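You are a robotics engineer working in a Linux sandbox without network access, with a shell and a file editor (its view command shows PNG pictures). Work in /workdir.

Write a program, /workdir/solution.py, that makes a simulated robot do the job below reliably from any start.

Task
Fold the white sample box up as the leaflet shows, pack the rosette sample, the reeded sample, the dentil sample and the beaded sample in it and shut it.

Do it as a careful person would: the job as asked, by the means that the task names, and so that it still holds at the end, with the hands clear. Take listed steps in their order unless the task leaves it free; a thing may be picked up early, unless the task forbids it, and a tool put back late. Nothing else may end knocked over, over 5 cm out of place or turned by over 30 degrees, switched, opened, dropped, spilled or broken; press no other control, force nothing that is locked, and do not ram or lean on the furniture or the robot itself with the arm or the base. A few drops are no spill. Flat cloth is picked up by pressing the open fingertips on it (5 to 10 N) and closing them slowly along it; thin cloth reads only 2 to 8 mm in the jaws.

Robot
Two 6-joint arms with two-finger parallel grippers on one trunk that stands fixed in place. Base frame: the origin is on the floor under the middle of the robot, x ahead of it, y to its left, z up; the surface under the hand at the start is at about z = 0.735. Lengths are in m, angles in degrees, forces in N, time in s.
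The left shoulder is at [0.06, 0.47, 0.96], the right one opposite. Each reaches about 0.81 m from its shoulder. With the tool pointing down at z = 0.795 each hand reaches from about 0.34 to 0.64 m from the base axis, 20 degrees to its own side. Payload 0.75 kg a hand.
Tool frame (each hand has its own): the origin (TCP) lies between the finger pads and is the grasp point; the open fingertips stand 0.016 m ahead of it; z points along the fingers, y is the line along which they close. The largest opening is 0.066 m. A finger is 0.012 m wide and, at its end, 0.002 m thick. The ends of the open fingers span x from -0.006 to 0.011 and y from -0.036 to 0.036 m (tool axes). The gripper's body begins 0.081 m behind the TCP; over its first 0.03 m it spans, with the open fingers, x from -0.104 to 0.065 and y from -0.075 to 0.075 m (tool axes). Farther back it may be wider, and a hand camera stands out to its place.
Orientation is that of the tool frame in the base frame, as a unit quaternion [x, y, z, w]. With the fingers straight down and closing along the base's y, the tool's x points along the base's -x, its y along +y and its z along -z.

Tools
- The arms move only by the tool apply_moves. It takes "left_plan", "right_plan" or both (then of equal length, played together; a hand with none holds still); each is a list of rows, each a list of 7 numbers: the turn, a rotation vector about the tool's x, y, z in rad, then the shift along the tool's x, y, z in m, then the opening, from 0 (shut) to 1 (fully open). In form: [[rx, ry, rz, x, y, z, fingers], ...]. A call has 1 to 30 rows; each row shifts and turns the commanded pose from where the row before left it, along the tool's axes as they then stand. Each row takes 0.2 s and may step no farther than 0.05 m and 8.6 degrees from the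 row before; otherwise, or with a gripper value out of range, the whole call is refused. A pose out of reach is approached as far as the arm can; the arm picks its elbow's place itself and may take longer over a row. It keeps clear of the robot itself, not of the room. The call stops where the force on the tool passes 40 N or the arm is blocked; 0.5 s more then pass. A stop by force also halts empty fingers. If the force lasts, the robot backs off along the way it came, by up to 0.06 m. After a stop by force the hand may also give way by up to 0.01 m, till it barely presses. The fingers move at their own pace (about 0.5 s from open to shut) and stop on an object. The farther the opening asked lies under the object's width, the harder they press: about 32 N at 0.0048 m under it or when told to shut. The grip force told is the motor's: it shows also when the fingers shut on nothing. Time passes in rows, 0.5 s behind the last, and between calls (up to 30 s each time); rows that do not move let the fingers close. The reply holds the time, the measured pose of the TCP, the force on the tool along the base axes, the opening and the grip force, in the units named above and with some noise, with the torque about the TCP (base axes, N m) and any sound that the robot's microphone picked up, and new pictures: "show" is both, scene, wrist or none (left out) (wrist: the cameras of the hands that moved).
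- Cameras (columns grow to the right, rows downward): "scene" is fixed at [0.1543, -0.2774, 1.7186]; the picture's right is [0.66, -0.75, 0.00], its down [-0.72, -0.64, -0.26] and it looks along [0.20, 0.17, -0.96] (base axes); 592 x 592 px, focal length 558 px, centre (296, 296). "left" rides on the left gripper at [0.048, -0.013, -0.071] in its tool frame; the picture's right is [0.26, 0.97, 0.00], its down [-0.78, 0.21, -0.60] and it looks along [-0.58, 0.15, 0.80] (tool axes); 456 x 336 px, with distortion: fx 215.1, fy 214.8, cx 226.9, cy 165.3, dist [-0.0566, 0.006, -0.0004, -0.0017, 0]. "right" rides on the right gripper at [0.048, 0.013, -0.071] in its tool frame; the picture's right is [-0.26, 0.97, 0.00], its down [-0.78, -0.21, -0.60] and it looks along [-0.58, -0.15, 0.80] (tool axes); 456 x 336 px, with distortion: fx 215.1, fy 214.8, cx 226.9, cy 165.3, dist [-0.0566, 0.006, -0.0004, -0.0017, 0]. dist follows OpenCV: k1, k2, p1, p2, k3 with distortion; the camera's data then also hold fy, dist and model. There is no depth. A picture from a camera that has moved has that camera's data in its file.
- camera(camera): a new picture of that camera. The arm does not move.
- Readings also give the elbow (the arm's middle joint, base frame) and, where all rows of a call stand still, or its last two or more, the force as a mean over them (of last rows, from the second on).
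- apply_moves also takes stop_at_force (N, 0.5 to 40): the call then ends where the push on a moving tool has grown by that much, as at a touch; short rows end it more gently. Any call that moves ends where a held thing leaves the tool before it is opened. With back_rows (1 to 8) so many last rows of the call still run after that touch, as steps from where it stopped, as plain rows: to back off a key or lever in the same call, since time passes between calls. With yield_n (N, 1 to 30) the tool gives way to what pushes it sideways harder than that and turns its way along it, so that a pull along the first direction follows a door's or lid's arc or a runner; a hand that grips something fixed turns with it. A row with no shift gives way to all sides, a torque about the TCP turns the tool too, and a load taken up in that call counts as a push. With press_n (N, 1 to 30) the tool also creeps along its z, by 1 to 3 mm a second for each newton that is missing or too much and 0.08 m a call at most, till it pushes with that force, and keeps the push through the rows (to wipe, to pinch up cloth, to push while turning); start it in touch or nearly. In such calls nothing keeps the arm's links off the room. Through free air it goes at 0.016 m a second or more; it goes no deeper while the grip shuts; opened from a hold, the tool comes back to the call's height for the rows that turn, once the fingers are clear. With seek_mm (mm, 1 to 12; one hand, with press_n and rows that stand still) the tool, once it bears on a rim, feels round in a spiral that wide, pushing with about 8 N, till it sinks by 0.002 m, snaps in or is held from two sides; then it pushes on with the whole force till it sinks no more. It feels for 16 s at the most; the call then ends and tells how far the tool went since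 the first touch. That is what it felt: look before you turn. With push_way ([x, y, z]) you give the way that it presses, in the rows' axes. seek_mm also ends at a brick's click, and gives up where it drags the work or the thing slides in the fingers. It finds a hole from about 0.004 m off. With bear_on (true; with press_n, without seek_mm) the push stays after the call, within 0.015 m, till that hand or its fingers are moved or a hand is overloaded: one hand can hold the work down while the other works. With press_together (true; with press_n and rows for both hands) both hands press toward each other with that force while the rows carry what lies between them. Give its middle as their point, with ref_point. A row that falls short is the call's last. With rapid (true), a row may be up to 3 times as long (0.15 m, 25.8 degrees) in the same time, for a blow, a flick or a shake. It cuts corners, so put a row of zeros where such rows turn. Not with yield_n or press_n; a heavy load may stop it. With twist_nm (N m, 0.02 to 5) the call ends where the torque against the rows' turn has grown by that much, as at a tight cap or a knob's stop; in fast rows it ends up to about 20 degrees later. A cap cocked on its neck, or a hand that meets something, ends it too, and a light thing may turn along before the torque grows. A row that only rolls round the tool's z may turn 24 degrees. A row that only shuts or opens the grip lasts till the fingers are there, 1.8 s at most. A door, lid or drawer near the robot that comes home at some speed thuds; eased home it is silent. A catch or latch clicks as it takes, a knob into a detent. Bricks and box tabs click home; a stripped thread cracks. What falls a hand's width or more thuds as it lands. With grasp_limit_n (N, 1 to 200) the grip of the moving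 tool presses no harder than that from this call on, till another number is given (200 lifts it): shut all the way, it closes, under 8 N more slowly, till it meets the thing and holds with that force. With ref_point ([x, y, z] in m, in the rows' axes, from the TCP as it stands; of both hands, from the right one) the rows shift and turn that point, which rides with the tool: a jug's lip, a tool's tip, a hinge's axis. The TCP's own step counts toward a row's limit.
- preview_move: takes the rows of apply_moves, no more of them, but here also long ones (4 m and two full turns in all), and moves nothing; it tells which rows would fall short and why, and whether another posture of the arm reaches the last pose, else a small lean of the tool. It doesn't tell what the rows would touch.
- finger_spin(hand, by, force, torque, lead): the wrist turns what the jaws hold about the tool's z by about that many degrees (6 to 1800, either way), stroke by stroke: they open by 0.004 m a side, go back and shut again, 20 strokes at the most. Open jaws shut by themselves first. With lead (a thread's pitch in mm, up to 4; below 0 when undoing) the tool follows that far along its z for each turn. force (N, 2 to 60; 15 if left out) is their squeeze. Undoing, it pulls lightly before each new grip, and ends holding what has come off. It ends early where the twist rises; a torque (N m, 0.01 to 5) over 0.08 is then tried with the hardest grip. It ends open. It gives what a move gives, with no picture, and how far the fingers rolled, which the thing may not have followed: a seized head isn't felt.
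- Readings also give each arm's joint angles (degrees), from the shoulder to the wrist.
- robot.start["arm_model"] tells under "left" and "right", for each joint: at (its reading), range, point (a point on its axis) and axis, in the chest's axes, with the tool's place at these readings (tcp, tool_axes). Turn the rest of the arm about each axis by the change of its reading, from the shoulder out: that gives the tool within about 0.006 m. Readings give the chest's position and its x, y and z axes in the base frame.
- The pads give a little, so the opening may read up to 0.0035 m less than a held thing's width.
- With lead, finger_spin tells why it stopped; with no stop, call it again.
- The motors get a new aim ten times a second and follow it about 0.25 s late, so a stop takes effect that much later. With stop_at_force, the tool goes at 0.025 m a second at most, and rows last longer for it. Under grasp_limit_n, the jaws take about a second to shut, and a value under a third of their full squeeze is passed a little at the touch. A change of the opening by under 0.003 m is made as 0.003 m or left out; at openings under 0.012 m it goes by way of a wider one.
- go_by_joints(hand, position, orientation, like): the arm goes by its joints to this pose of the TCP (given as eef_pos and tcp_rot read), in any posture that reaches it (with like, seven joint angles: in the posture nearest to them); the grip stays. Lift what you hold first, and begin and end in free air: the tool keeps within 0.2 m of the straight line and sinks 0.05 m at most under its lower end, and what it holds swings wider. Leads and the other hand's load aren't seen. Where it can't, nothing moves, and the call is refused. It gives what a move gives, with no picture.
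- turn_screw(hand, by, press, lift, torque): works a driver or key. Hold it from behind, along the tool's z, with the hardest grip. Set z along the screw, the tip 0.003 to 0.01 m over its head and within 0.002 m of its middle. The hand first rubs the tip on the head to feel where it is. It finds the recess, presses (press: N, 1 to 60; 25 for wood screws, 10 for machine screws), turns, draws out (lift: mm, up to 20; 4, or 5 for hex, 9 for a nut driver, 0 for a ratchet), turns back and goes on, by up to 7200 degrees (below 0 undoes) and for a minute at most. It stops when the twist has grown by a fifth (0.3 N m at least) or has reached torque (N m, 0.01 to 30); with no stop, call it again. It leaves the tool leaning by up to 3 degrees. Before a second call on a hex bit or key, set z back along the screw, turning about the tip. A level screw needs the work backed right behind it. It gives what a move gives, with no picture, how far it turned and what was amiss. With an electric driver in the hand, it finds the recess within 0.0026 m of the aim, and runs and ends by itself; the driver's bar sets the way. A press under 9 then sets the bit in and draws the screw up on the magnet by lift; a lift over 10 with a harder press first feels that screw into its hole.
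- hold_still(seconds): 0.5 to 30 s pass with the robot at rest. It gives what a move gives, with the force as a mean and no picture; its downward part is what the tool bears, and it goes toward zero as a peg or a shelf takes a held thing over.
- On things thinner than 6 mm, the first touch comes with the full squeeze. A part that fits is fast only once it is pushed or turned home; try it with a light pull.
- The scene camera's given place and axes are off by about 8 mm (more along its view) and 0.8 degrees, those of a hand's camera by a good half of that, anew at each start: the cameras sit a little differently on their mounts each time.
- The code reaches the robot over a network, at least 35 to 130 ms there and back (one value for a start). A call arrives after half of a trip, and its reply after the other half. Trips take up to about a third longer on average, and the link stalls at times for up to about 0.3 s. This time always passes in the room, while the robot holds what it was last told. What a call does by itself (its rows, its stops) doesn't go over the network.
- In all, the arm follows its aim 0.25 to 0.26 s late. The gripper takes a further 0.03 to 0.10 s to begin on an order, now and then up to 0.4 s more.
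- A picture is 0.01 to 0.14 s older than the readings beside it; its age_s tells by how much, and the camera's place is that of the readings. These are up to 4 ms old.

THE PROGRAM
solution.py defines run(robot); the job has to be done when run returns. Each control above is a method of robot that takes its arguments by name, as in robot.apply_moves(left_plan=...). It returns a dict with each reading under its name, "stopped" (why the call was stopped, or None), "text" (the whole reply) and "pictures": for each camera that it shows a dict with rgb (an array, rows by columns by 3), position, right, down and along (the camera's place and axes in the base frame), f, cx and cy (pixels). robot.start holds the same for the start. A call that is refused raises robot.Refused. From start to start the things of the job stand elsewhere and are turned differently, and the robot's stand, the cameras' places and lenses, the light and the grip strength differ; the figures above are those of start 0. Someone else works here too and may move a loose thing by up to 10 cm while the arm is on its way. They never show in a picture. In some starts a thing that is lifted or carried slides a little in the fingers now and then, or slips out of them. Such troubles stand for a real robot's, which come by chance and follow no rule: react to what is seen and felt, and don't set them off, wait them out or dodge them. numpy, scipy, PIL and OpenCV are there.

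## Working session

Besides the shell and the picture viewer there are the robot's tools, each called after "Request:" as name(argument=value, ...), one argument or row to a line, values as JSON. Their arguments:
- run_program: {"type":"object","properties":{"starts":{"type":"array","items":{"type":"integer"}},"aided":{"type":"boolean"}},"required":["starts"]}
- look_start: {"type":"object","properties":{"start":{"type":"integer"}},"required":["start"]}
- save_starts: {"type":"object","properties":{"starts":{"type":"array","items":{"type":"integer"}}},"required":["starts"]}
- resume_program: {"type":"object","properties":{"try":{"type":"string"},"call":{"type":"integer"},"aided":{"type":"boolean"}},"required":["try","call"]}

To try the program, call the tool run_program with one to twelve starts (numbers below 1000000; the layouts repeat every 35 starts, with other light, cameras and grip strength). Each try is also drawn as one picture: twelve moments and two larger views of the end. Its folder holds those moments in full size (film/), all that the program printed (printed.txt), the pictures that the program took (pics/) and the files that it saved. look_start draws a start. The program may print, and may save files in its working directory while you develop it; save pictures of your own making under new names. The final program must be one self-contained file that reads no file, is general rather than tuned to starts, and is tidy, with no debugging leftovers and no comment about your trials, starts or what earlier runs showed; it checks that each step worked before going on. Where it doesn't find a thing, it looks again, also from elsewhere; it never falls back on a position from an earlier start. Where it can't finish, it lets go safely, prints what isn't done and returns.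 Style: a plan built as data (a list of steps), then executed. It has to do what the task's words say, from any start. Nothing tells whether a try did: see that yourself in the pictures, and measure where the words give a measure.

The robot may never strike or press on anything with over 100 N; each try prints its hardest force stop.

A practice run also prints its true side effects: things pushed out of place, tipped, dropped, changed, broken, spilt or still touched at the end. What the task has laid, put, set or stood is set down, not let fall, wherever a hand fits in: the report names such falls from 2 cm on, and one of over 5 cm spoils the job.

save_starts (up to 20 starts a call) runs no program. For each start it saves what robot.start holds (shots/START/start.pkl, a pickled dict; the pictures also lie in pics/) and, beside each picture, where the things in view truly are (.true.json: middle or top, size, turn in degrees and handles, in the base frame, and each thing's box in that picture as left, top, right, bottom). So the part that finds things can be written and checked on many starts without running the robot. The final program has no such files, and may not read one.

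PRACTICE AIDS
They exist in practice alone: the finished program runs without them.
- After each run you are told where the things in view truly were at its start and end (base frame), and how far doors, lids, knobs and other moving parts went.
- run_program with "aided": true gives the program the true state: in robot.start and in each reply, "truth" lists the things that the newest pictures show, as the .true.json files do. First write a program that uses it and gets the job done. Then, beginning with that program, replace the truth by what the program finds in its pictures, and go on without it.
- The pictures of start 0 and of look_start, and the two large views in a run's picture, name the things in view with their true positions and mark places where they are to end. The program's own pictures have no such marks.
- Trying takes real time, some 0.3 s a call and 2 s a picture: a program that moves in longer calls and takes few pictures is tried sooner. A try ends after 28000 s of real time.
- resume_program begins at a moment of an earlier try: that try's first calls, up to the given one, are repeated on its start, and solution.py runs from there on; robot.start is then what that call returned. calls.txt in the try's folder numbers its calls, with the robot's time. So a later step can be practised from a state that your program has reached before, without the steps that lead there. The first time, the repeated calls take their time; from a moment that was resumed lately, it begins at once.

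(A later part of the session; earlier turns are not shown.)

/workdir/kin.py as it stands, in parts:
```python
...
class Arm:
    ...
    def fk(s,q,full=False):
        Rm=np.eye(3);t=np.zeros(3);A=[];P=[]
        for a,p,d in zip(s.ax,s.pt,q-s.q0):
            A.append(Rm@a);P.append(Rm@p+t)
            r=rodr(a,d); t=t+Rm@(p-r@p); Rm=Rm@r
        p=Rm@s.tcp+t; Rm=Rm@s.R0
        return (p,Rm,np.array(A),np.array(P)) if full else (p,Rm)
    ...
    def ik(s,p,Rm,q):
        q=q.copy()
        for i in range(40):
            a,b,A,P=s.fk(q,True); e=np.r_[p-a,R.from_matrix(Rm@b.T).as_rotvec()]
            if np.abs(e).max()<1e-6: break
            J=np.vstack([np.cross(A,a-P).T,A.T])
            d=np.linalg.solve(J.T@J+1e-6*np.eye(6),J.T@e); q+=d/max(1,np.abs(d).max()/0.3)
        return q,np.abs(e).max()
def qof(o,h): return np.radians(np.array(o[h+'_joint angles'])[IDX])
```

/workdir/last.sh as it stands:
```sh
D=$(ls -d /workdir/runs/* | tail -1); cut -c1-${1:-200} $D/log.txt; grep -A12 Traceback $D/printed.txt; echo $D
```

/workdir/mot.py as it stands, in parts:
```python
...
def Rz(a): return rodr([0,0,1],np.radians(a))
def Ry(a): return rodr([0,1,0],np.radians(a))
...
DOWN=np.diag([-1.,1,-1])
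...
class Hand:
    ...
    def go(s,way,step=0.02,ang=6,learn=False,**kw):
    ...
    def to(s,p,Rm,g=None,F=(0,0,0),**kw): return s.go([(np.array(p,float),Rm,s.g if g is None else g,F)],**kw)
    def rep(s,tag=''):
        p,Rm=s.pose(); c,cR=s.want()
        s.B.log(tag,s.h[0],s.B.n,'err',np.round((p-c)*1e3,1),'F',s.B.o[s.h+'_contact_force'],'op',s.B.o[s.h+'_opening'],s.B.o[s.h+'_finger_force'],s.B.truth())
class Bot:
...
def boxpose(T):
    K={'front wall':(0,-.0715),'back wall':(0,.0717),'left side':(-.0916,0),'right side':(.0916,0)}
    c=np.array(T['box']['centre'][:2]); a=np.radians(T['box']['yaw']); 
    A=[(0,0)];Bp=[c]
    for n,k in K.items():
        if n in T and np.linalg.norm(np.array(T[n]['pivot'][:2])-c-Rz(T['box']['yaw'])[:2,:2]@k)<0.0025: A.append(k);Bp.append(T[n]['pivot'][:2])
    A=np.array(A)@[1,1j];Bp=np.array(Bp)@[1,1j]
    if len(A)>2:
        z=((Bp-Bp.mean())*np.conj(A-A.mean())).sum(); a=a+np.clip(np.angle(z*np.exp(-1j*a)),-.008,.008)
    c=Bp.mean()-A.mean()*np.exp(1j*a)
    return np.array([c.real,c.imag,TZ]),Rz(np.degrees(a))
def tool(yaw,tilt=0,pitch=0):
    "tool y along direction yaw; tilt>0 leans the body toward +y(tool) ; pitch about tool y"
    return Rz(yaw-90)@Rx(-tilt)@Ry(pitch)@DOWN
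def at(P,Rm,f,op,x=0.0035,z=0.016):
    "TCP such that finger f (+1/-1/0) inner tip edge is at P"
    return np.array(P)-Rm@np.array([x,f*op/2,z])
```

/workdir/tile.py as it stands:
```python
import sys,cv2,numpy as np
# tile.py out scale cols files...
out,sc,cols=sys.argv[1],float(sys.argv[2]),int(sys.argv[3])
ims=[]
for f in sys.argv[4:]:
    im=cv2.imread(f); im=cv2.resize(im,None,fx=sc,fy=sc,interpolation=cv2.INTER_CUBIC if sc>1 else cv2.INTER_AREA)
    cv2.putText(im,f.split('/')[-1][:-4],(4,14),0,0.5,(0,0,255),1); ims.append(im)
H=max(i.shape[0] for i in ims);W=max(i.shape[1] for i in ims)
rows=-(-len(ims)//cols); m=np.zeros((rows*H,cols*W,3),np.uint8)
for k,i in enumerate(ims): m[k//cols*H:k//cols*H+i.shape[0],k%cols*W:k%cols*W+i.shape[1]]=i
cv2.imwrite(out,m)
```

View /workdir/v/a.png

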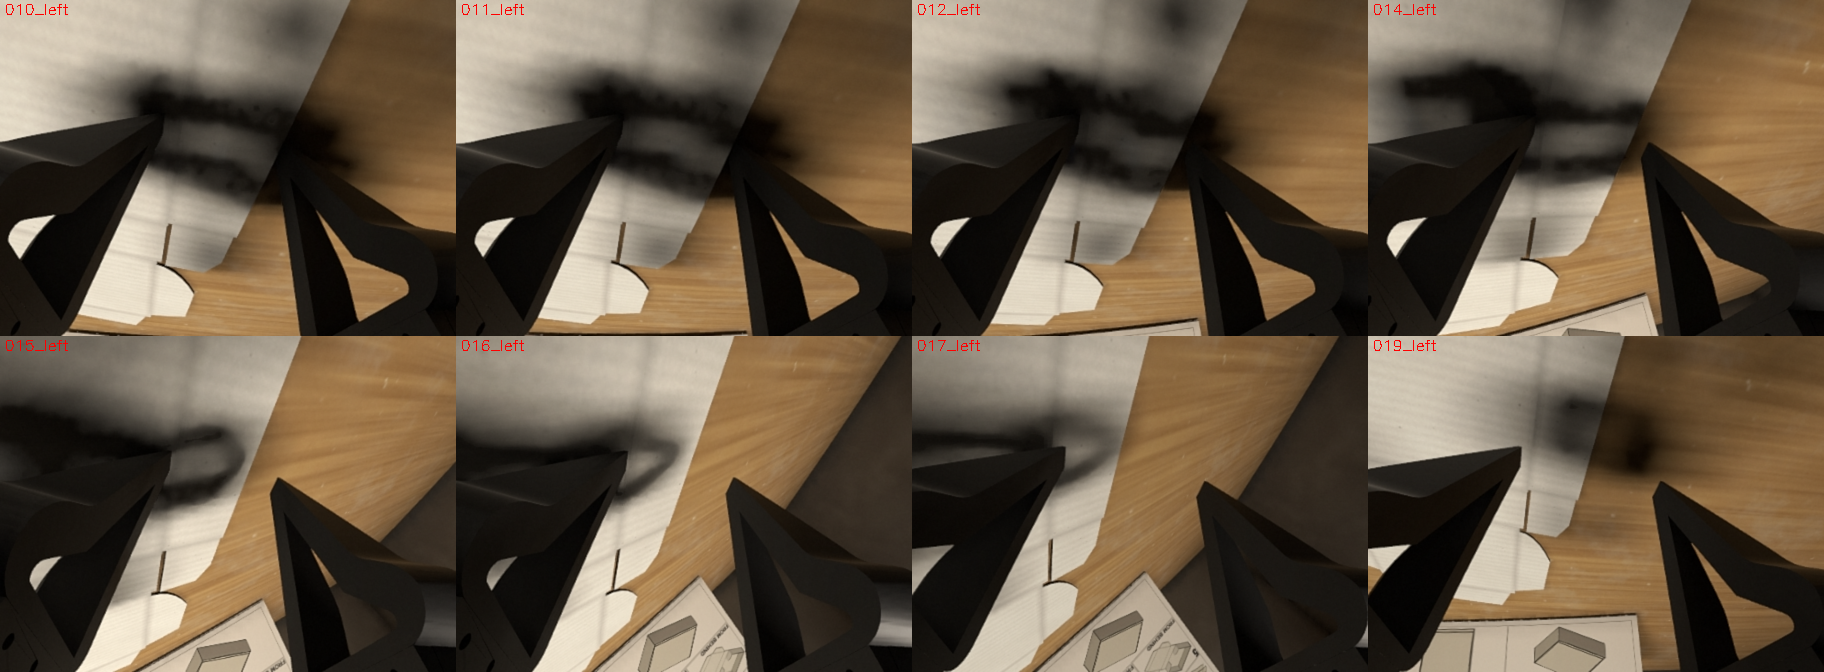

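```bash
cd /workdir; cat > solution.py <<'E'
import sys; sys.path.insert(0,'/workdir')
from mot import *
def run(robot):
    b=Bot(robot,12); L,Rr=b.L,b.R
    Rr.to([0.36,-0.25,0.9],DOWN,learn=True)
    Rr.to([0.50,-0.02,0.80],Rz(130)@Ry(-35)@DOWN,1)
    def W(P,tilt,f,op,F=0,n=None):
        Rm=Rb@tool(180,tilt); w=(at(c+Rb@np.array(P),Rm,f,op),Rm,op/0.066,(0,0,-F))
        return w+(n,) if n else w
    for F,t0 in ((3,4),(6,4)):
        c,Rb=boxpose(b.T)
        u=-0.075
        L.go([W([u,0,0.06],t0,-1,.066)],learn=True)
        L.go([W([u,0,0.03],t0,-1,.066)],learn=True)
        L.go([W([u,0,0.009],t0,-1,.066)],step=0.005,learn=True); L.rep()
        L.go([W([u,0,0.004],t0,-1,.066,F,4)]); L.rep('down')
        L.go([W([-0.078,0,0.004],t0,-1,.059,F,2)]); L.rep('close')
        L.go([W([-0.081,0,0.004],t0,-1,.0555,F,2)],show='wrist'); L.rep('close')
        for t,op,u in ((0,.052,-.084),(-5,.052,-.084),(-15,.0485,-.087),(-30,.0485,-.087),(-45,.0485,-.087)):
            L.go([W([u,0,0.003],t,-1,op,F,4)]); L.rep(t)
            if t in(-5,-30): robot.camera(camera='right')
        L.go([W([u,0,0.02],t,-1,.066,0,4)]); L.rep('rel')
        L.go([W([-0.1,0,0.08],0,-1,.066,0)],show='wrist'); L.rep('rel')
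        if b.T['left side']['now']>2: break
E
```

```text
(no output)
```

Request:
run_program(
  starts=[12],
  aided=true,
)

```text
start 12: the program crashed; ended at 2 s after 1 calls; force stops 0; side effects: none; picture: runs/009_start12/film.png
truly, at the start (base frame, m): white sample box middle [0.343, 0.053, 0.736], turned -99.0 degrees; rosette sample middle [0.308, -0.267, 0.748], turned -66.0 degrees; white sample box inside top [0.344, 0.053, 0.738], turned -99.0 degrees; reeded sample middle [0.344, -0.349, 0.748], turned -62.0 degrees; dentil sample middle [0.384, -0.233, 0.748], turned -71.0 degrees; beaded sample middle [0.421, -0.315, 0.748], turned -63.0 degrees; white sample box right side middle [0.325, -0.061, 0.736], turned to 0.0 degrees (shut 90.0, open 0.0); white sample box right front ear middle [0.228, -0.045, 0.736], turned to -0.0 degrees (shut 90.0, open 0.0); white sample box front wall middle [0.249, 0.068, 0.736], turned to -0.0 degrees (shut 90.0, open 0.0); white sample box wall top middle [0.222, 0.072, 0.736], turned to -0.0 degrees (shut 90.0, open 0.0); white sample box inner wall middle [0.196, 0.076, 0.736], turned to 0.0 degrees (shut 90.0, open 0.0); white sample box right back ear middle [0.418, -0.076, 0.736], turned to 0.0 degrees (shut 90.0, open 0.0); sample tray middle [0.364, -0.291, 0.741], turned -66.0 degrees; white sample box back wall middle [0.437, 0.038, 0.736], turned to -0.0 degrees (shut 90.0, open 0.0); white sample box left side middle [0.361, 0.167, 0.736], turned to 0.0 degrees (shut 90.0, open 0.0); white sample box left front ear middle [0.265, 0.182, 0.736], turned to -0.0 degrees (shut 90.0, open 0.0)
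truly, at the end (base frame, m): white sample box middle [0.343, 0.053, 0.736], turned -99.0 degrees; rosette sample middle [0.308, -0.267, 0.748], turned -66.0 degrees; white sample box inside top [0.344, 0.053, 0.738], turned -99.0 degrees; reeded sample middle [0.344, -0.349, 0.748], turned -62.0 degrees; dentil sample middle [0.384, -0.233, 0.748], turned -71.0 degrees; beaded sample middle [0.421, -0.315, 0.748], turned -63.0 degrees; sample tray middle [0.364, -0.291, 0.741], turned -66.0 degrees; white sample box right side middle [0.325, -0.061, 0.736], turned to 0.0 degrees (shut 90.0, open 0.0); white sample box right front ear middle [0.228, -0.045, 0.736], turned to -0.0 degrees (shut 90.0, open 0.0); white sample box front wall middle [0.249, 0.068, 0.736], turned to -0.0 degrees (shut 90.0, open 0.0); white sample box wall top middle [0.222, 0.072, 0.736], turned to -0.0 degrees (shut 90.0, open 0.0); white sample box right back ear middle [0.418, -0.076, 0.736], turned to 0.0 degrees (shut 90.0, open 0.0); white sample box inner wall middle [0.196, 0.076, 0.736], turned to 0.0 degrees (shut 90.0, open 0.0); white sample box back wall middle [0.437, 0.038, 0.736], turned to -0.0 degrees (shut 90.0, open 0.0); white sample box right lid wing middle [0.512, -0.08, 0.736], turned to 0.0 degrees (shut 90.0, open 0.0); white sample box left side middle [0.361, 0.167, 0.736], turned to 0.0 degrees (shut 90.0, open 0.0)
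truly, parts that move: white sample box right side turns from 90 (shut) to 0 (open) degrees: 0 at the start, 0 to 0 on the way, 0 at the end; white sample box right front ear turns from 90 (shut) to 0 (open) degrees: -0 at the start, -0 to -0 on the way, -0 at the end; white sample box front wall turns from 90 (shut) to 0 (open) degrees: -0 at the start, -0 to -0 on the way, -0 at the end; white sample box wall top turns from 90 (shut) to 0 (open) degrees: -0 at the start, -0 to -0 on the way, -0 at the end; white sample box inner wall turns from 90 (shut) to 0 (open) degrees: 0 at the start, 0 to 0 on the way, 0 at the end; white sample box right back ear turns from 90 (shut) to 0 (open) degrees: 0 at the start, 0 to 0 on the way, 0 at the end; white sample box back wall turns from 90 (shut) to 0 (open) degrees: -0 at the start, -0 to -0 on the way, -0 at the end; white sample box left side turns from 90 (shut) to 0 (open) degrees: 0 at the start, 0 to 0 on the way, 0 at the end
Traceback (most recent call last):
  File "solution.py", line 6, in run
    Rr.to([0.50,-0.02,0.80],Rz(130)@Ry(-35)@DOWN,1)
    ~~~~~^^^^^^^^^^^^^^^^^^^^^^^^^^^^^^^^^^^^^^^^^^
  File "/workdir/mot.py", line 59, in to
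    def to(s,p,Rm,g=None,F=(0,0,0),**kw): return s.go([(np.array(p,float),Rm,s.g if g is None else g,F)],**kw)
                                                 ~~~~^^^^^^^^^^^^^^^^^^^^^^^^^^^^^^^^^^^^^^^^^^^^^^^^^^^^^^^^^
  File "/workdir/mot.py", line 47, in go
    rows=s.plan(way,step,ang)
  File "/workdir/mot.py", line 34, in plan
    if e>1e-3 or (q<s.arm.lim[:,0]).any() or (q>s.arm.lim[:,1]).any(): raise Exception(f'unreachable {s.h} {p} {np.degrees(q)} {e}')
                                                                       ^^^^^^^^^^^^^^^^^^^^^^^^^^^^^^^^^^^^^^^^^^^^^^^^^^^^^^^^^^^^^
Exception: unreachable right [ 0.5  -0.02  0.8 ] [ 33.8219  86.056   -5.3581  37.1337  98.9121 -83.6804] 0.004549124927155035
```

```bash
cd /workdir; sh last.sh; D=$(ls -d runs/* | tail -1); python3 tile.py v/a.png 1 4 $(ls $D/pics/*.png | tail -n +4)
```

```text
Traceback (most recent call last):
  File "solution.py", line 6, in run
    Rr.to([0.50,-0.02,0.80],Rz(130)@Ry(-35)@DOWN,1)
    ~~~~~^^^^^^^^^^^^^^^^^^^^^^^^^^^^^^^^^^^^^^^^^^
  File "/workdir/mot.py", line 59, in to
    def to(s,p,Rm,g=None,F=(0,0,0),**kw): return s.go([(np.array(p,float),Rm,s.g if g is None else g,F)],**kw)
                                                 ~~~~^^^^^^^^^^^^^^^^^^^^^^^^^^^^^^^^^^^^^^^^^^^^^^^^^^^^^^^^^
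  File "/workdir/mot.py", line 47, in go
    rows=s.plan(way,step,ang)
/workdir/runs/009_start12Traceback (most recent call last):
  File "/workdir/tile.py", line 8, in <module>
    H=max(i.shape[0] for i in ims);W=max(i.shape[1] for i in ims)
ValueError: max() iterable argument is empty
```

View /workdir/v/a.png

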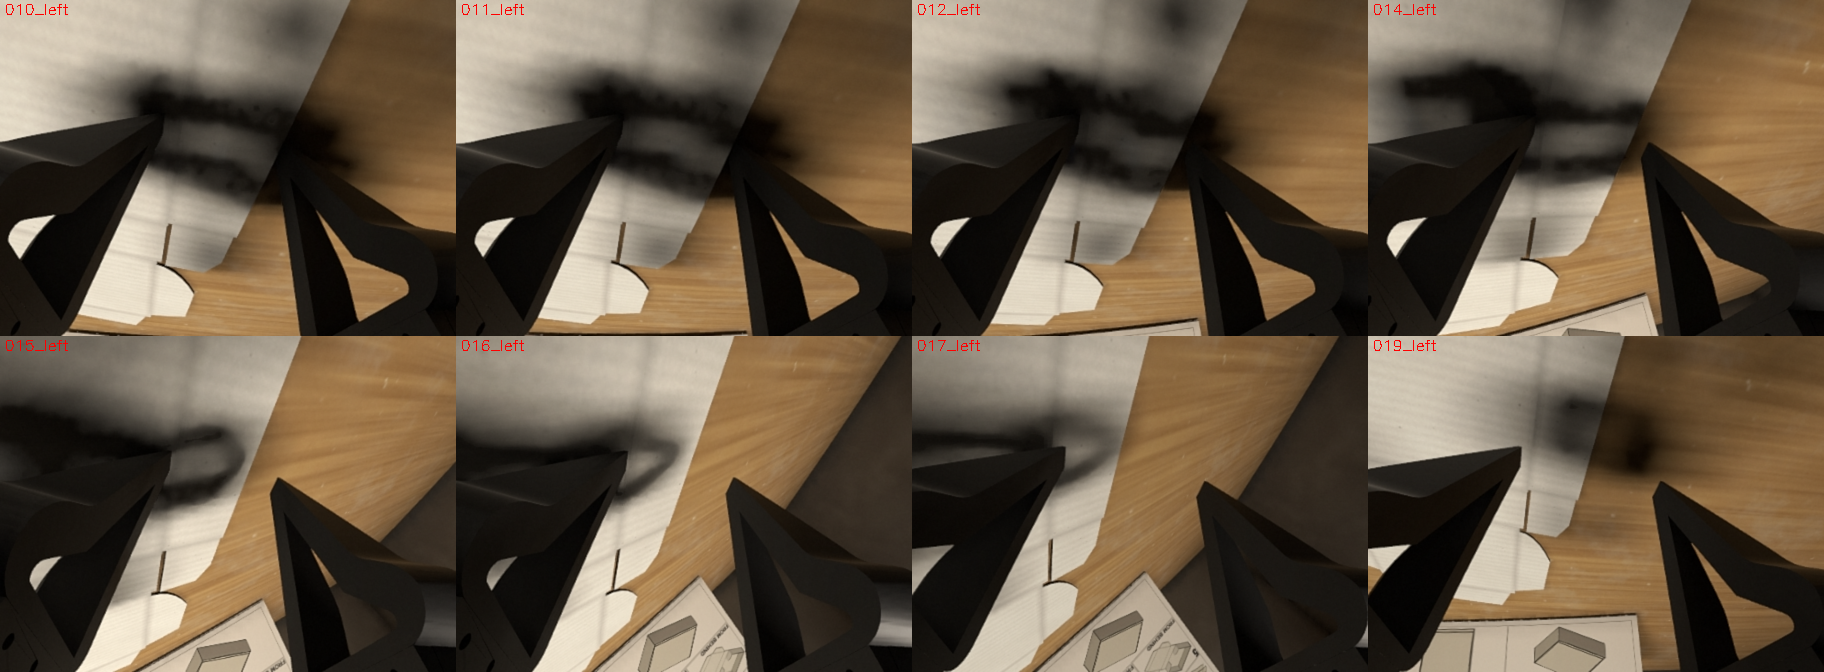

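```bash
cd /workdir; cat > mock.py <<'E'
import sys,pickle,json,runpy,os,numpy as np,copy
sys.path.insert(0,'/workdir')
from kin import *
class Mock:
    class Refused(Exception): pass
    def __init__(s,k):
        s.start=pickle.load(open(f'/workdir/shots/{k}/start.pkl','rb'))
        T={}
        for c in('scene','left','right'):
            for t in json.load(open(f'/workdir/shots/{k}/pics/000_{c}.true.json'))['things']: T[t['name']]=t
        s.start['truth']=list(T.values()); s.o=dict(s.start); s.arm={h:Arm(s.start,h) for h in('left','right')}
        s.q={h:qof(s.start,h) for h in s.arm}
    def apply_moves(s,**kw):
        s.o=dict(s.o)
        for h in s.arm:
            rows=kw.get(h+'_plan')
            if not rows: continue
            assert len(rows)<=30
            p,Rm=s.arm[h].fk(s.q[h])
            for r in rows:
                assert np.linalg.norm(r[3:6])<=.05 and np.linalg.norm(r[:3])<=np.radians(8.6) and 0<=r[6]<=1
                p=p+Rm@r[3:6]; Rm=Rm@R.from_rotvec(r[:3]).as_matrix(); s.q[h],e=s.arm[h].ik(p,Rm,s.q[h])
            s.o[h+'_eef_pos']=list(p); s.o[h+'_tcp_rot']=list(R.from_matrix(Rm).as_quat()); s.o[h+'_opening']=r[6]*.066
            s.o[h+'_joint angles']=list(np.insert(np.degrees(s.q[h]),2,0))
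        return s.o
    def camera(s,**k): return s.o
    def hold_still(s,**k): return s.o
if __name__=='__main__':
    os.makedirs('/tmp/mock',exist_ok=True); os.chdir('/tmp/mock')
    runpy.run_path('/workdir/solution.py')['run'](Mock(int(sys.argv[1]))); print('mock ok')
E
sed -i 's/Rr.to(\[0.50,-0.02,0.80\],Rz(130)@Ry(-35)@DOWN,1)/Rr.to([0.42,-0.02,0.80],Rz(90)@Ry(-35)@DOWN,1)/' solution.py; python3 mock.py 12
```

```text
mock ok
```

Request:
run_program(
  starts=[12],
  aided=true,
)

```text
start 12: the program ran to its end; ended at 45 s after 32 calls; force stops 0; side effects: none; picture: runs/010_start12/film.png
truly, at the start (base frame, m): white sample box middle [0.343, 0.053, 0.736], turned -99.0 degrees; rosette sample middle [0.308, -0.267, 0.748], turned -66.0 degrees; white sample box inside top [0.344, 0.053, 0.738], turned -99.0 degrees; reeded sample middle [0.344, -0.349, 0.748], turned -62.0 degrees; dentil sample middle [0.384, -0.233, 0.748], turned -71.0 degrees; beaded sample middle [0.421, -0.315, 0.748], turned -63.0 degrees; white sample box right side middle [0.325, -0.061, 0.736], turned to 0.0 degrees (shut 90.0, open 0.0); white sample box right front ear middle [0.228, -0.045, 0.736], turned to -0.0 degrees (shut 90.0, open 0.0); white sample box front wall middle [0.249, 0.068, 0.736], turned to -0.0 degrees (shut 90.0, open 0.0); white sample box wall top middle [0.222, 0.072, 0.736], turned to -0.0 degrees (shut 90.0, open 0.0); white sample box inner wall middle [0.196, 0.076, 0.736], turned to 0.0 degrees (shut 90.0, open 0.0); white sample box right back ear middle [0.418, -0.076, 0.736], turned to 0.0 degrees (shut 90.0, open 0.0); sample tray middle [0.364, -0.291, 0.741], turned -66.0 degrees; white sample box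 back wall middle [0.437, 0.038, 0.736], turned to -0.0 degrees (shut 90.0, open 0.0); white sample box left side middle [0.361, 0.167, 0.736], turned to 0.0 degrees (shut 90.0, open 0.0); white sample box left front ear middle [0.265, 0.182, 0.736], turned to -0.0 degrees (shut 90.0, open 0.0)
truly, at the end (base frame, m): white sample box middle [0.349, 0.061, 0.737], turned -99.0 degrees; white sample box inside top [0.351, 0.061, 0.738], turned -99.0 degrees; dentil sample middle [0.384, -0.233, 0.748], turned -71.0 degrees; white sample box right back ear middle [0.424, -0.068, 0.737], turned to 0.8 degrees (shut 90.0, open 0.0); white sample box back wall middle [0.443, 0.046, 0.737], turned to -0.1 degrees (shut 90.0, open 0.0); white sample box left side middle [0.368, 0.175, 0.737], turned to 0.5 degrees (shut 90.0, open 0.0); white sample box right side middle [0.331, -0.052, 0.737], turned to -0.0 degrees (shut 90.0, open 0.0); white sample box right lid wing middle [0.518, -0.073, 0.737], turned to 1.0 degrees (shut 90.0, open 0.0); white sample box lid middle [0.532, 0.031, 0.737], turned to 0.1 degrees (shut 90.0, open 0.0); white sample box left back ear middle [0.461, 0.159, 0.737], turned to 0.4 degrees (shut 90.0, open 0.0); white sample box left front ear middle [0.272, 0.191, 0.737], turned to 0.7 degrees (shut 90.0, open 0.0); white sample box front wall middle [0.255, 0.077, 0.737], turned to 0.0 degrees (shut 90.0, open 0.0); white sample box right front ear middle [0.235, -0.036, 0.737], turned to 0.0 degrees (shut 90.0, open 0.0); white sample box wall top middle [0.229, 0.081, 0.737], turned to -0.0 degrees (shut 90.0, open 0.0); white sample box lid flap middle [0.617, 0.017, 0.737], turned to 0.0 degrees (shut 90.0, open 0.0); white sample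 box left lid wing middle [0.552, 0.134, 0.737], turned to 0.4 degrees (shut 90.0, open 0.0)
truly, parts that move: white sample box right side turns from 90 (shut) to 0 (open) degrees: 0 at the start, 0 to 0.1 on the way, -0 at the end; white sample box right front ear turns from 90 (shut) to 0 (open) degrees: -0 at the start, -0 to -0 on the way, 0 at the end; white sample box front wall turns from 90 (shut) to 0 (open) degrees: -0 at the start, -0 to 0.6 on the way, 0 at the end; white sample box wall top turns from 90 (shut) to 0 (open) degrees: -0 at the start, -0.1 to -0 on the way, -0 at the end; white sample box inner wall turns from 90 (shut) to 0 (open) degrees: 0 at the start, 0 to 0 on the way, 0 at the end; white sample box right back ear turns from 90 (shut) to 0 (open) degrees: 0 at the start, 0 to 1.3 on the way, 0.8 at the end; white sample box back wall turns from 90 (shut) to 0 (open) degrees: -0 at the start, -1 to 0.1 on the way, -0.1 at the end; white sample box left side turns from 90 (shut) to 0 (open) degrees: 0 at the start, 0 to 0.5 on the way, 0.5 at the end
```

```bash
cd /workdir; sh last.sh
```

```text
 l 5 err [-0.3  1.2  1.2] F [2.2, -0.6, 5.0] op 0.066 0.1 | [0.343, 0.053, 0.736] y-99.0 t0 
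down l 6 err [-1.7  3.1  1.3] F [-13.1, 13.8, 19.0] op 0.066 0.1 | [0.343, 0.053, 0.736] y-99.0 t0 
close l 7 err [-1.2  5.4  0.2] F [-13.2, 17.1, 16.8] op 0.061 4.1 | [0.343, 0.053, 0.736] y-99.0 t0 
close l 8 err [-1.   6.2  0.1] F [5.4, -1.8, 5.1] op 0.057 3.5 | [0.343, 0.053, 0.736] y-99.0 t0 
0 l 9 err [-0.3  0.6  0.4] F [-8.7, 12.0, 11.4] op 0.0535 0.1 | [0.343, 0.052, 0.736] y-99.0 t0 
-5 l 10 err [-0.8  0.2  0.6] F [-8.7, 9.0, 7.3] op 0.0508 0.1 | [0.343, 0.053, 0.736] y-99.0 t0 
-15 l 11 err [-0.8 -1.5  0.9] F [-9.0, 10.7, 8.8] op 0.0475 0.1 | [0.343, 0.054, 0.736] y-99.0 t0 
-30 l 12 err [-0.4 -1.8  1.4] F [-9.2, 12.5, 8.9] op 0.047 0.0 | [0.343, 0.054, 0.736] y-99.0 t0 
-45 l 13 err [-0.4 -2.4  1.5] F [-9.5, 14.7, 12.4] op 0.0483 0.1 | [0.344, 0.053, 0.736] y-99.0 t0 
rel l 14 err [ 1.6  2.5 -4. ] F [9.4, -15.5, -10.2] op 0.066 0.0 | [0.346, 0.058, 0.752] y-99.0 t3 fw=1 bw=-1 lfe=1
rel l 15 err [ 0.4  0.5 -2. ] F [9.4, -11.1, -4.2] op 0.066 0.0 | [0.345, 0.057, 0.737] y-99.0 t0 rbe=1 lfe=1
 l 18 err [-2.6 -0.6 -1. ] F [-1.2, 0.5, 5.4] op 0.066 0.3 | [0.345, 0.057, 0.737] y-99.0 t0 rbe=1 lfe=1
down l 19 err [-2.6  0.5  1.4] F [-7.2, 6.6, 19.9] op 0.066 0.0 | [0.345, 0.057, 0.737] y-99.0 t0 rbe=1 lfe=1
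close l 20 err [-1.1  3.4  0.2] F [-11.9, 12.9, 19.4] op 0.0602 2.2 | [0.345, 0.057, 0.737] y-99.0 t0 rbe=1 lfe=1
close l 21 err [-1.2  3.7  0.6] F [2.9, -4.4, 8.8] op 0.0565 1.8 | [0.345, 0.057, 0.737] y-99.0 t0 rbe=1 lfe=1
0 l 22 err [0.2 2.4 0.4] F [-12.0, 13.7, 19.0] op 0.0525 0.1 | [0.345, 0.056, 0.736] y-100.0 t0 rbe=1 lfe=1
-5 l 23 err [-0.   1.8  0.6] F [-11.0, 11.4, 17.0] op 0.0527 0.1 | [0.345, 0.056, 0.736] y-100.0 t0 rbe=1 lfe=1
-15 l 24 err [-0.3 -0.6  0.9] F [-9.3, 9.9, 15.4] op 0.049 0.0 | [0.346, 0.056, 0.736] y-100.0 t0 rbe=1 lfe=1
-30 l 25 err [-0.8 -1.8  0.9] F [-11.0, 10.7, 15.8] op 0.0483 0.2 | [0.346, 0.056, 0.736] y-100.0 t0 rbe=1 lfe=1
-45 l 26 err [-1.1 -2.2  1.4] F [-10.3, 13.8, 15.7] op 0.0478 0.2 | [0.346, 0.056, 0.736] y-100.0 t0 rbe=1 lfe=1
rel l 27 err [ 1.7  2.7 -2.7] F [10.2, -16.5, -9.6] op 0.0658 0.6 | [0.349, 0.062, 0.754] y-100.0 t3 rbe=1 bw=-1 lfe=1
rel l 28 err [ 1.1  3.4 -1.5] F [10.2, -10.6, -5.3] op 0.0655 0.2 | [0.349, 0.061, 0.737] y-99.0 t0 rbe=1 lfe=1 rlw=1
/workdir/runs/010_start12
```

```bash
cd /workdir; cat > solution.py <<'E'
import sys; sys.path.insert(0,'/workdir')
from mot import *
def run(robot):
    b=Bot(robot,12); L,Rr=b.L,b.R
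    Rr.to([0.36,-0.25,0.9],DOWN,learn=True)
    Rr.to([0.42,-0.02,0.80],Rz(90)@Ry(-35)@DOWN,1)
    def W(P,tilt,f,op,F=0,n=None,g=None):
        Rm=Rb@tool(180,tilt); w=(at(c+Rb@np.array(P),Rm,f,op),Rm,op/0.066 if g is None else g,(0,0,-F))
        return w+(n,) if n else w
    for F,G in ((4,2),(6,4),(8,6)):
        c,Rb=boxpose(b.T); op=.058
        u=-0.146
        L.go([W([u,0,0.06],6,1,op)],learn=True,grasp_limit_n=G)
        L.go([W([u,0,0.03],6,1,op)],learn=True)
        L.go([W([u,0,0.007],6,1,op)],step=0.005,learn=True); L.rep()
        L.go([W([u,0,0.001],6,1,op,0,4)]); L.rep('down')
        L.go([W([-0.136,0,0.001],6,1,op,0,4)]); L.rep('push')
        ua=-0.136+op
        L.go([W([ua,0,0.003],1.5,-1,op,F,4)]); L.rep('A down')
        L.g=0
        L.go([W([ua,0,0.003],1.5,-1,op,F,6,0)]); L.rep('squeeze')
        for t in (-2,-6,-15,-30):
            op=b.o['left_opening']
            L.go([W([ua,0,0.003],t,-1,op,F,4,0)]); L.rep(t)
            if t in(-6,-30): robot.camera(camera='right')
            if t<-5 and b.T['left side']['now']<2: break
        op=b.o['left_opening']; L.g=op/.066
        L.go([W([ua,0,0.015],t,-1,op,0,4)]); L.rep('rel')
        L.go([W([-0.1,0,0.08],0,-1,.066,0)],show='wrist'); L.rep('rel')
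        if b.T['left side']['now']>2: break
E
python3 mock.py 12
```

```text
mock ok
```

Request:
run_program(
  starts=[12],
  aided=true,
)

```text
start 12: the program ran to its end; ended at 72 s after 39 calls; force stops 0; side effects: none; picture: runs/011_start12/film.png
truly, at the start (base frame, m): white sample box middle [0.343, 0.053, 0.736], turned -99.0 degrees; rosette sample middle [0.308, -0.267, 0.748], turned -66.0 degrees; white sample box inside top [0.344, 0.053, 0.738], turned -99.0 degrees; reeded sample middle [0.344, -0.349, 0.748], turned -62.0 degrees; dentil sample middle [0.384, -0.233, 0.748], turned -71.0 degrees; beaded sample middle [0.421, -0.315, 0.748], turned -63.0 degrees; white sample box right side middle [0.325, -0.061, 0.736], turned to 0.0 degrees (shut 90.0, open 0.0); white sample box right front ear middle [0.228, -0.045, 0.736], turned to -0.0 degrees (shut 90.0, open 0.0); white sample box front wall middle [0.249, 0.068, 0.736], turned to -0.0 degrees (shut 90.0, open 0.0); white sample box wall top middle [0.222, 0.072, 0.736], turned to -0.0 degrees (shut 90.0, open 0.0); white sample box inner wall middle [0.196, 0.076, 0.736], turned to 0.0 degrees (shut 90.0, open 0.0); white sample box right back ear middle [0.418, -0.076, 0.736], turned to 0.0 degrees (shut 90.0, open 0.0); sample tray middle [0.364, -0.291, 0.741], turned -66.0 degrees; white sample box back wall middle [0.437, 0.038, 0.736], turned to -0.0 degrees (shut 90.0, open 0.0); white sample box left side middle [0.361, 0.167, 0.736], turned to 0.0 degrees (shut 90.0, open 0.0); white sample box left front ear middle [0.265, 0.182, 0.736], turned to -0.0 degrees (shut 90.0, open 0.0)
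truly, at the end (base frame, m): white sample box middle [0.343, 0.059, 0.737], turned -99.0 degrees; white sample box inside top [0.345, 0.059, 0.738], turned -99.0 degrees; dentil sample middle [0.384, -0.233, 0.748], turned -71.0 degrees; white sample box right back ear middle [0.419, -0.069, 0.737], turned to 0.1 degrees (shut 90.0, open 0.0); white sample box back wall middle [0.437, 0.045, 0.737], turned to -0.0 degrees (shut 90.0, open 0.0); white sample box left side middle [0.361, 0.173, 0.737], turned to 0.1 degrees (shut 90.0, open 0.0); white sample box right lid wing middle [0.513, -0.073, 0.737], turned to 0.0 degrees (shut 90.0, open 0.0); white sample box right side middle [0.325, -0.054, 0.737], turned to 0.0 degrees (shut 90.0, open 0.0); white sample box lid middle [0.526, 0.031, 0.736], turned to 0.0 degrees (shut 90.0, open 0.0); white sample box left back ear middle [0.454, 0.158, 0.737], turned to 0.1 degrees (shut 90.0, open 0.0); white sample box left front ear middle [0.264, 0.188, 0.737], turned to 0.1 degrees (shut 90.0, open 0.0); white sample box front wall middle [0.249, 0.074, 0.737], turned to 0.0 degrees (shut 90.0, open 0.0); white sample box lid flap middle [0.61, 0.018, 0.736], turned to -0.0 degrees (shut 90.0, open 0.0); white sample box right front ear middle [0.229, -0.039, 0.737], turned to 0.1 degrees (shut 90.0, open 0.0); white sample box left lid wing middle [0.545, 0.134, 0.737], turned to 0.0 degrees (shut 90.0, open 0.0); white sample box wall top middle [0.222, 0.078, 0.737], turned to -0.0 degrees (shut 90.0, open 0.0)
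truly, parts that move: white sample box right side turns from 90 (shut) to 0 (open) degrees: 0 at the start, 0 to 0 on the way, 0 at the end; white sample box right front ear turns from 90 (shut) to 0 (open) degrees: -0 at the start, -0 to 0.1 on the way, 0.1 at the end; white sample box front wall turns from 90 (shut) to 0 (open) degrees: -0 at the start, -0 to -0 on the way, 0 at the end; white sample box wall top turns from 90 (shut) to 0 (open) degrees: -0 at the start, -0 to -0 on the way, -0 at the end; white sample box inner wall turns from 90 (shut) to 0 (open) degrees: 0 at the start, 0 to 0 on the way, 0 at the end; white sample box right back ear turns from 90 (shut) to 0 (open) degrees: 0 at the start, 0 to 0.1 on the way, 0.1 at the end; white sample box back wall turns from 90 (shut) to 0 (open) degrees: -0 at the start, -0 to 0.1 on the way, -0 at the end; white sample box left side turns from 90 (shut) to 0 (open) degrees: 0 at the start, -0.1 to 9 on the way, 0.1 at the end
```

```bash
cd /workdir; sh last.sh
```

```text
 l 5 err [1.  0.4 1.2] F [-7.6, 7.2, 4.8] op 0.059 0.0 | [0.343, 0.053, 0.736] y-99.0 t0 
down l 6 err [ 2.  -0.1  0.6] F [-7.1, 7.2, 5.0] op 0.059 0.1 | [0.343, 0.053, 0.736] y-99.0 t0 
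push l 7 err [ 3.3 -2.4  2.7] F [-9.9, 8.3, 3.6] op 0.059 0.1 | [0.343, 0.053, 0.736] y-99.0 t0 
A down l 8 err [ 3.5 -3.5  2.3] F [-6.7, 9.5, 10.0] op 0.059 0.1 | [0.343, 0.053, 0.736] y-99.0 t0 
squeeze l 9 err [ 3.6 -2.   1.8] F [-5.3, 9.2, 10.8] op 0.053 1.7 | [0.342, 0.051, 0.736] y-99.0 t0 
-2 l 10 err [ 2.9 -3.8  0.4] F [-7.8, 7.5, 7.0] op 0.0365 0.9 | [0.342, 0.054, 0.736] y-99.0 t0 
-6 l 11 err [ 2.6 -2.2 -0.7] F [-8.2, 10.9, 7.2] op 0.0125 0.0 | [0.343, 0.059, 0.736] y-100.0 t0 
rel l 12 err [ 4.3 -1.2  1.3] F [-0.5, 1.8, -8.4] op 0.0123 0.1 | [0.343, 0.059, 0.736] y-100.0 t0 
rel l 13 err [ 1.4 -1.6  2.2] F [9.3, -10.4, -5.8] op 0.0658 0.0 | [0.343, 0.059, 0.736] y-100.0 t0 
 l 16 err [ 2.5 -0.9  1.3] F [1.4, -1.2, 4.5] op 0.0587 0.0 | [0.343, 0.059, 0.736] y-100.0 t0 
down l 17 err [-0.7 -0.1 -0.2] F [-5.3, 4.9, 6.0] op 0.0587 0.2 | [0.343, 0.059, 0.736] y-100.0 t0 
push l 18 err [ 2.2 -1.1  1.7] F [-11.1, 9.4, 4.8] op 0.0587 0.1 | [0.343, 0.057, 0.736] y-99.0 t0 
A down l 19 err [ 1.1 -0.6  0.5] F [-9.5, 10.7, 14.9] op 0.0583 0.0 | [0.343, 0.057, 0.736] y-99.0 t0 
squeeze l 20 err [ 1.8 -1.   0.5] F [-6.3, 7.7, 15.5] op 0.058 4.7 | [0.343, 0.056, 0.736] y-99.0 t0 
-2 l 21 err [ 1.8 -0.8  0.1] F [-9.8, 12.1, 17.8] op 0.0578 4.5 | [0.343, 0.056, 0.736] y-99.0 t0 ls=4
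-6 l 22 err [ 1.1 -5.3 -0.1] F [-3.7, 1.6, 11.1] op 0.045 1.0 | [0.343, 0.058, 0.736] y-99.0 t0 
rel l 23 err [ 1.9 -0.8 -0.4] F [0.0, 1.2, -8.6] op 0.0455 0.1 | [0.343, 0.059, 0.737] y-99.0 t0 
rel l 24 err [ 3.1 -0.7 -0.5] F [10.1, -9.6, -5.6] op 0.066 0.1 | [0.343, 0.059, 0.737] y-99.0 t0 
 l 27 err [-0.9  0.8 -0.8] F [-1.6, 1.6, 5.5] op 0.0573 0.0 | [0.343, 0.059, 0.737] y-99.0 t0 
down l 28 err [-2.3  1.9 -0.6] F [-12.4, 9.9, 9.8] op 0.0578 1.0 | [0.343, 0.059, 0.737] y-99.0 t0 
push l 29 err [ 2.  -1.2  0.9] F [-8.2, 9.5, 3.9] op 0.0575 0.2 | [0.343, 0.056, 0.736] y-99.0 t0 
A down l 30 err [ 1.  -1.3  0.9] F [-8.0, 9.5, 17.3] op 0.057 0.0 | [0.343, 0.056, 0.736] y-99.0 t0 
squeeze l 31 err [ 0.8 -1.1  0.5] F [-5.4, 6.8, 19.4] op 0.0563 5.7 | [0.343, 0.056, 0.736] y-99.0 t0 
-2 l 32 err [ 1.  -0.5  0.5] F [-9.1, 12.7, 18.9] op 0.056 4.2 | [0.343, 0.056, 0.736] y-99.0 t0 ls=4
-6 l 33 err [ 1.  -0.5  0.5] F [-6.3, 10.2, 17.2] op 0.056 4.0 | [0.343, 0.056, 0.736] y-99.0 t0 ls=9
-15 l 34 err [ 0.1 -4.7 -1.1] F [-6.4, 6.2, 12.0] op 0.0415 0.5 | [0.343, 0.058, 0.736] y-99.0 t0 
rel l 35 err [ 1.3 -0.4 -1.1] F [0.1, 2.2, -8.0] op 0.0418 0.0 | [0.343, 0.059, 0.737] y-99.0 t0 
rel l 36 err [ 1.3 -0.8 -1.2] F [11.1, -10.0, -3.9] op 0.0655 0.0 | [0.343, 0.059, 0.737] y-99.0 t0 
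/workdir/runs/011_start12
```

```bash
cd /workdir
cat > solution.py <<'E'
import sys; sys.path.insert(0,'/workdir')
from mot import *
def run(robot):
    b=Bot(robot,12); L,Rr=b.L,b.R
    c,Rb=boxpose(b.T)
    def W(P,tilt,f,op,F=0,n=None,g=None,yaw=180):
        Rm=Rb@tool(yaw,tilt); w=(at(c+Rb@np.array(P),Rm,f,op),Rm,op/0.066 if g is None else g,(0,0,-F))
        return w+(n,) if n else w
    L.go([W([-0.146,0,0.12],15,1,.04)],learn=True)
    Rr.to([0.36,-0.25,0.9],DOWN,learn=True)
    for z in (0.08,0.03): Rr.go([W([0.03,0,z],-30,0,0)],learn=True)
    Rr.go([W([0.03,0,0.009],-30,0,0)],step=0.005,learn=True)
    Rr.go([W([0.03,0,0.004],-30,0,0,0,3),W([0.03,0,0.004],-30,0,0,8,3)]); Rr.rep('hold')
    for al in (45,30,15,55):
        c,Rb=boxpose(b.T); op=.04
        u=-0.146; z0=0.002*np.sin(np.radians(al))
        L.go([W([u,0,0.04],al,1,op)],learn=True)
        L.go([W([u,0,0.02],al,1,op)],learn=True)
        L.go([W([u,0,0.007],al,1,op)],step=0.005,learn=True)
        L.go([W([u,0,z0],al,1,op,1,4)]); L.rep('down %d'%al)
        for u in (-0.139,-0.135,-0.131):
            L.go([W([u,0,z0],al,1,op,1,4)]); L.rep('push')
        L.go([W([u,0,0.004],al,1,op,0,3)],show='wrist'); L.rep('up')
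        L.go([W([u,0,0.008],al,1,op,0,3)]); L.rep('up')
        if b.T['left side']['now']>4: break
        L.go([W([-0.15,0,0.02],al,1,op,0,4)]); L.rep('rel')
    else: return
    def arc(th,r=0.036): 
        t=np.radians(th); return [-0.0916-r*np.cos(t)-0.0015*np.sin(t),0,0.0015+r*np.sin(t)-0.0015*np.cos(t)]
    for th in (20,40,60,90):
        L.go([W(arc(t),45,1,op,0,2) for t in np.linspace(th-20,th,3)[1:]]); L.rep(th)
        t=np.radians(th); P=np.array(arc(th)); 
        L.go([W(P+0.025*np.array([-np.sin(t),0,-np.cos(t)])*min(1,th/60),45,1,op,0,4)]); L.rep('back')
        L.go([W(arc(th),45,1,op,0,4)])
E
python3 mock.py 12
```

```text
mock ok
```

Request:
run_program(
  starts=[12],
  aided=true,
)

```text
start 12: the program ran to its end; ended at 65 s after 46 calls; force stops 1, the hardest at 40 N; side effects: sample box is still touched; picture: runs/012_start12/film.png
truly, at the start (base frame, m): white sample box middle [0.343, 0.053, 0.736], turned -99.0 degrees; rosette sample middle [0.308, -0.267, 0.748], turned -66.0 degrees; white sample box inside top [0.344, 0.053, 0.738], turned -99.0 degrees; reeded sample middle [0.344, -0.349, 0.748], turned -62.0 degrees; dentil sample middle [0.384, -0.233, 0.748], turned -71.0 degrees; beaded sample middle [0.421, -0.315, 0.748], turned -63.0 degrees; white sample box right side middle [0.325, -0.061, 0.736], turned to 0.0 degrees (shut 90.0, open 0.0); white sample box right front ear middle [0.228, -0.045, 0.736], turned to -0.0 degrees (shut 90.0, open 0.0); white sample box front wall middle [0.249, 0.068, 0.736], turned to -0.0 degrees (shut 90.0, open 0.0); white sample box wall top middle [0.222, 0.072, 0.736], turned to -0.0 degrees (shut 90.0, open 0.0); white sample box inner wall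 middle [0.196, 0.076, 0.736], turned to 0.0 degrees (shut 90.0, open 0.0); white sample box right back ear middle [0.418, -0.076, 0.736], turned to 0.0 degrees (shut 90.0, open 0.0); sample tray middle [0.364, -0.291, 0.741], turned -66.0 degrees; white sample box back wall middle [0.437, 0.038, 0.736], turned to -0.0 degrees (shut 90.0, open 0.0); white sample box left side middle [0.361, 0.167, 0.736], turned to 0.0 degrees (shut 90.0, open 0.0); white sample box left front ear middle [0.265, 0.182, 0.736], turned to -0.0 degrees (shut 90.0, open 0.0)
truly, at the end (base frame, m): white sample box middle [0.342, 0.045, 0.736], turned -99.0 degrees; rosette sample middle [0.308, -0.267, 0.748], turned -66.0 degrees; white sample box inside top [0.344, 0.045, 0.738], turned -99.0 degrees; reeded sample middle [0.344, -0.349, 0.748], turned -62.0 degrees; dentil sample middle [0.384, -0.233, 0.748], turned -71.0 degrees; beaded sample middle [0.421, -0.315, 0.748], turned -63.0 degrees; white sample box left side middle [0.36, 0.159, 0.737], turned to 0.5 degrees (shut 90.0, open 0.0); white sample box right side middle [0.325, -0.069, 0.737], turned to 0.1 degrees (shut 90.0, open 0.0); white sample box back wall middle [0.436, 0.031, 0.736], turned to 0.0 degrees (shut 90.0, open 0.0); white sample box front wall middle [0.248, 0.06, 0.737], turned to 0.0 degrees (shut 90.0, open 0.0); white sample box left back ear middle [0.453, 0.144, 0.737], turned to 0.0 degrees (shut 90.0, open 0.0); white sample box left front ear middle [0.263, 0.174, 0.737], turned to 0.0 degrees (shut 90.0, open 0.0); white sample box right back ear middle [0.418, -0.083, 0.737], turned to 0.0 degrees (shut 90.0, open 0.0); white sample box wall top middle [0.221, 0.064, 0.737], turned to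 0.0 degrees (shut 90.0, open 0.0); white sample box right front ear middle [0.228, -0.054, 0.737], turned to 0.0 degrees (shut 90.0, open 0.0); white sample box inner wall middle [0.195, 0.068, 0.737], turned to -0.0 degrees (shut 90.0, open 0.0)
truly, parts that move: white sample box right side turns from 90 (shut) to 0 (open) degrees: 0 at the start, 0 to 0.1 on the way, 0.1 at the end; white sample box right front ear turns from 90 (shut) to 0 (open) degrees: -0 at the start, -0 to -0 on the way, 0 at the end; white sample box front wall turns from 90 (shut) to 0 (open) degrees: -0 at the start, -0 to -0 on the way, 0 at the end; white sample box wall top turns from 90 (shut) to 0 (open) degrees: -0 at the start, -0 to -0 on the way, 0 at the end; white sample box inner wall turns from 90 (shut) to 0 (open) degrees: 0 at the start, 0 to 0 on the way, -0 at the end; white sample box right back ear turns from 90 (shut) to 0 (open) degrees: 0 at the start, 0 to 0 on the way, 0 at the end; white sample box back wall turns from 90 (shut) to 0 (open) degrees: -0 at the start, -0 to -0 on the way, 0 at the end; white sample box left side turns from 90 (shut) to 0 (open) degrees: 0 at the start, 0 to 1.1 on the way, 0.5 at the end
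```

```bash
cd /workdir; sh last.sh
```

```text
hold r 6 err [ 0.9  1.4 -0.4] F [0.1, -0.6, 18.7] op 0.0 17.5 | [0.343, 0.053, 0.736] y-99.0 t0 
down 45 l 10 err [ 0.1 -0.3  0.7] F [-2.4, 1.5, 7.3] op 0.0398 0.0 | [0.343, 0.053, 0.736] y-99.0 t0 
push l 11 err [2.  6.7 0.6] F [-8.1, 15.4, 15.5] op 0.0398 0.2 | [0.343, 0.053, 0.736] y-99.0 t0 
push l 12 err [3.3 9.2 0.9] F [-8.5, 21.7, 20.6] op 0.0398 0.1 | [0.343, 0.053, 0.736] y-99.0 t0 
push l 13 err [ 3.9 11.4  0.7] F [-8.6, 26.4, 22.6] op 0.0398 0.0 | [0.343, 0.053, 0.736] y-99.0 t0 
STOP stopped in row 2 (left hand): the force on the tool passed its limit at 40 N (the readings are from after the stop); the commanded pose is now the measured one
up l 14 err [0. 0. 0.] F [0.9, -1.2, -0.6] op 0.04 0.0 | [0.343, 0.053, 0.736] y-99.0 t0 
up l 15 err [ 0.9  5.6 -2.8] F [-0.5, 2.0, -7.8] op 0.04 0.1 | [0.343, 0.053, 0.736] y-99.0 t0 
rel l 16 err [-4.2  4.1 -2.8] F [9.6, -5.1, -10.7] op 0.04 0.0 | [0.343, 0.053, 0.736] y-99.0 t0 
down 30 l 20 err [-0.6  2.   0.4] F [-15.0, 10.1, 14.5] op 0.04 0.1 | [0.343, 0.054, 0.736] y-99.0 t0 
push l 21 err [1.7 8.  1. ] F [-19.0, 19.2, 20.8] op 0.0405 1.3 | [0.343, 0.054, 0.736] y-99.0 t0 
push l 22 err [ 2.2 10.6  0.9] F [-13.8, 14.7, 11.1] op 0.0408 2.3 | [0.343, 0.054, 0.736] y-99.0 t0 
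push l 23 err [ 3.6 12.9  0.8] F [-13.5, 24.5, 23.7] op 0.041 2.7 | [0.343, 0.054, 0.736] y-99.0 t0 
up l 24 err [-0.5  6.8 -1.8] F [7.9, -1.1, -8.8] op 0.0405 1.1 | [0.343, 0.053, 0.736] y-99.0 t0 
up l 25 err [-4.1  5.  -2.9] F [6.7, -3.0, -9.8] op 0.04 0.1 | [0.343, 0.053, 0.736] y-99.0 t0 
rel l 26 err [-1.5  3.3 -1.9] F [9.2, -6.2, -9.5] op 0.04 0.0 | [0.343, 0.053, 0.736] y-99.0 t0 
down 15 l 30 err [-3.4  3.8  0. ] F [-15.8, 14.1, 17.0] op 0.0405 1.2 | [0.343, 0.053, 0.736] y-99.0 t0 
push l 31 err [-0.8  6.4  0.5] F [-14.4, 15.2, 14.1] op 0.041 2.3 | [0.343, 0.053, 0.736] y-99.0 t0 
push l 32 err [1.6 4.9 1.1] F [-11.9, 14.6, 11.4] op 0.041 2.2 | [0.343, 0.053, 0.736] y-99.0 t0 
push l 33 err [2.1 8.4 1. ] F [-13.4, 19.8, 16.1] op 0.0418 4.0 | [0.343, 0.053, 0.736] y-99.0 t0 
up l 34 err [ 3.  4. -2.] F [2.4, 1.5, -8.4] op 0.0405 1.2 | [0.343, 0.051, 0.736] y-99.0 t0 
up l 35 err [-0.3  1.8 -2.6] F [1.4, 0.6, -7.9] op 0.04 0.0 | [0.343, 0.05, 0.736] y-99.0 t0 ls=1
rel l 36 err [0.2 0.7 0.1] F [9.5, -8.0, -8.6] op 0.04 0.0 | [0.343, 0.05, 0.736] y-99.0 t0 ls=1
down 55 l 40 err [2.1 0.2 0.3] F [-10.0, 4.2, 13.0] op 0.039 0.0 | [0.343, 0.05, 0.736] y-99.0 t0 ls=1
push l 41 err [4.  5.  0.6] F [-9.4, 12.4, 12.8] op 0.0395 0.0 | [0.343, 0.05, 0.736] y-99.0 t0 ls=1
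push l 42 err [6.2 6.7 1. ] F [-7.7, 16.8, 16.8] op 0.0393 0.1 | [0.343, 0.05, 0.736] y-99.0 t0 ls=1
push l 43 err [6.8 6.8 0.7] F [-2.3, 13.3, 10.4] op 0.0395 0.0 | [0.343, 0.05, 0.736] y-99.0 t0 ls=1
up l 44 err [ 0.9  3.4 -0.6] F [9.7, -0.7, -11.3] op 0.0405 1.0 | [0.342, 0.046, 0.736] y-99.0 t0 
up l 45 err [-0.5  0.4 -0.3] F [9.1, -3.6, -11.4] op 0.04 0.0 | [0.342, 0.045, 0.736] y-99.0 t0 
rel l 46 err [-1.4 -0.5  0.1] F [8.4, -5.1, -10.8] op 0.04 0.1 | [0.342, 0.045, 0.736] y-99.0 t0 
/workdir/runs/012_start12
```

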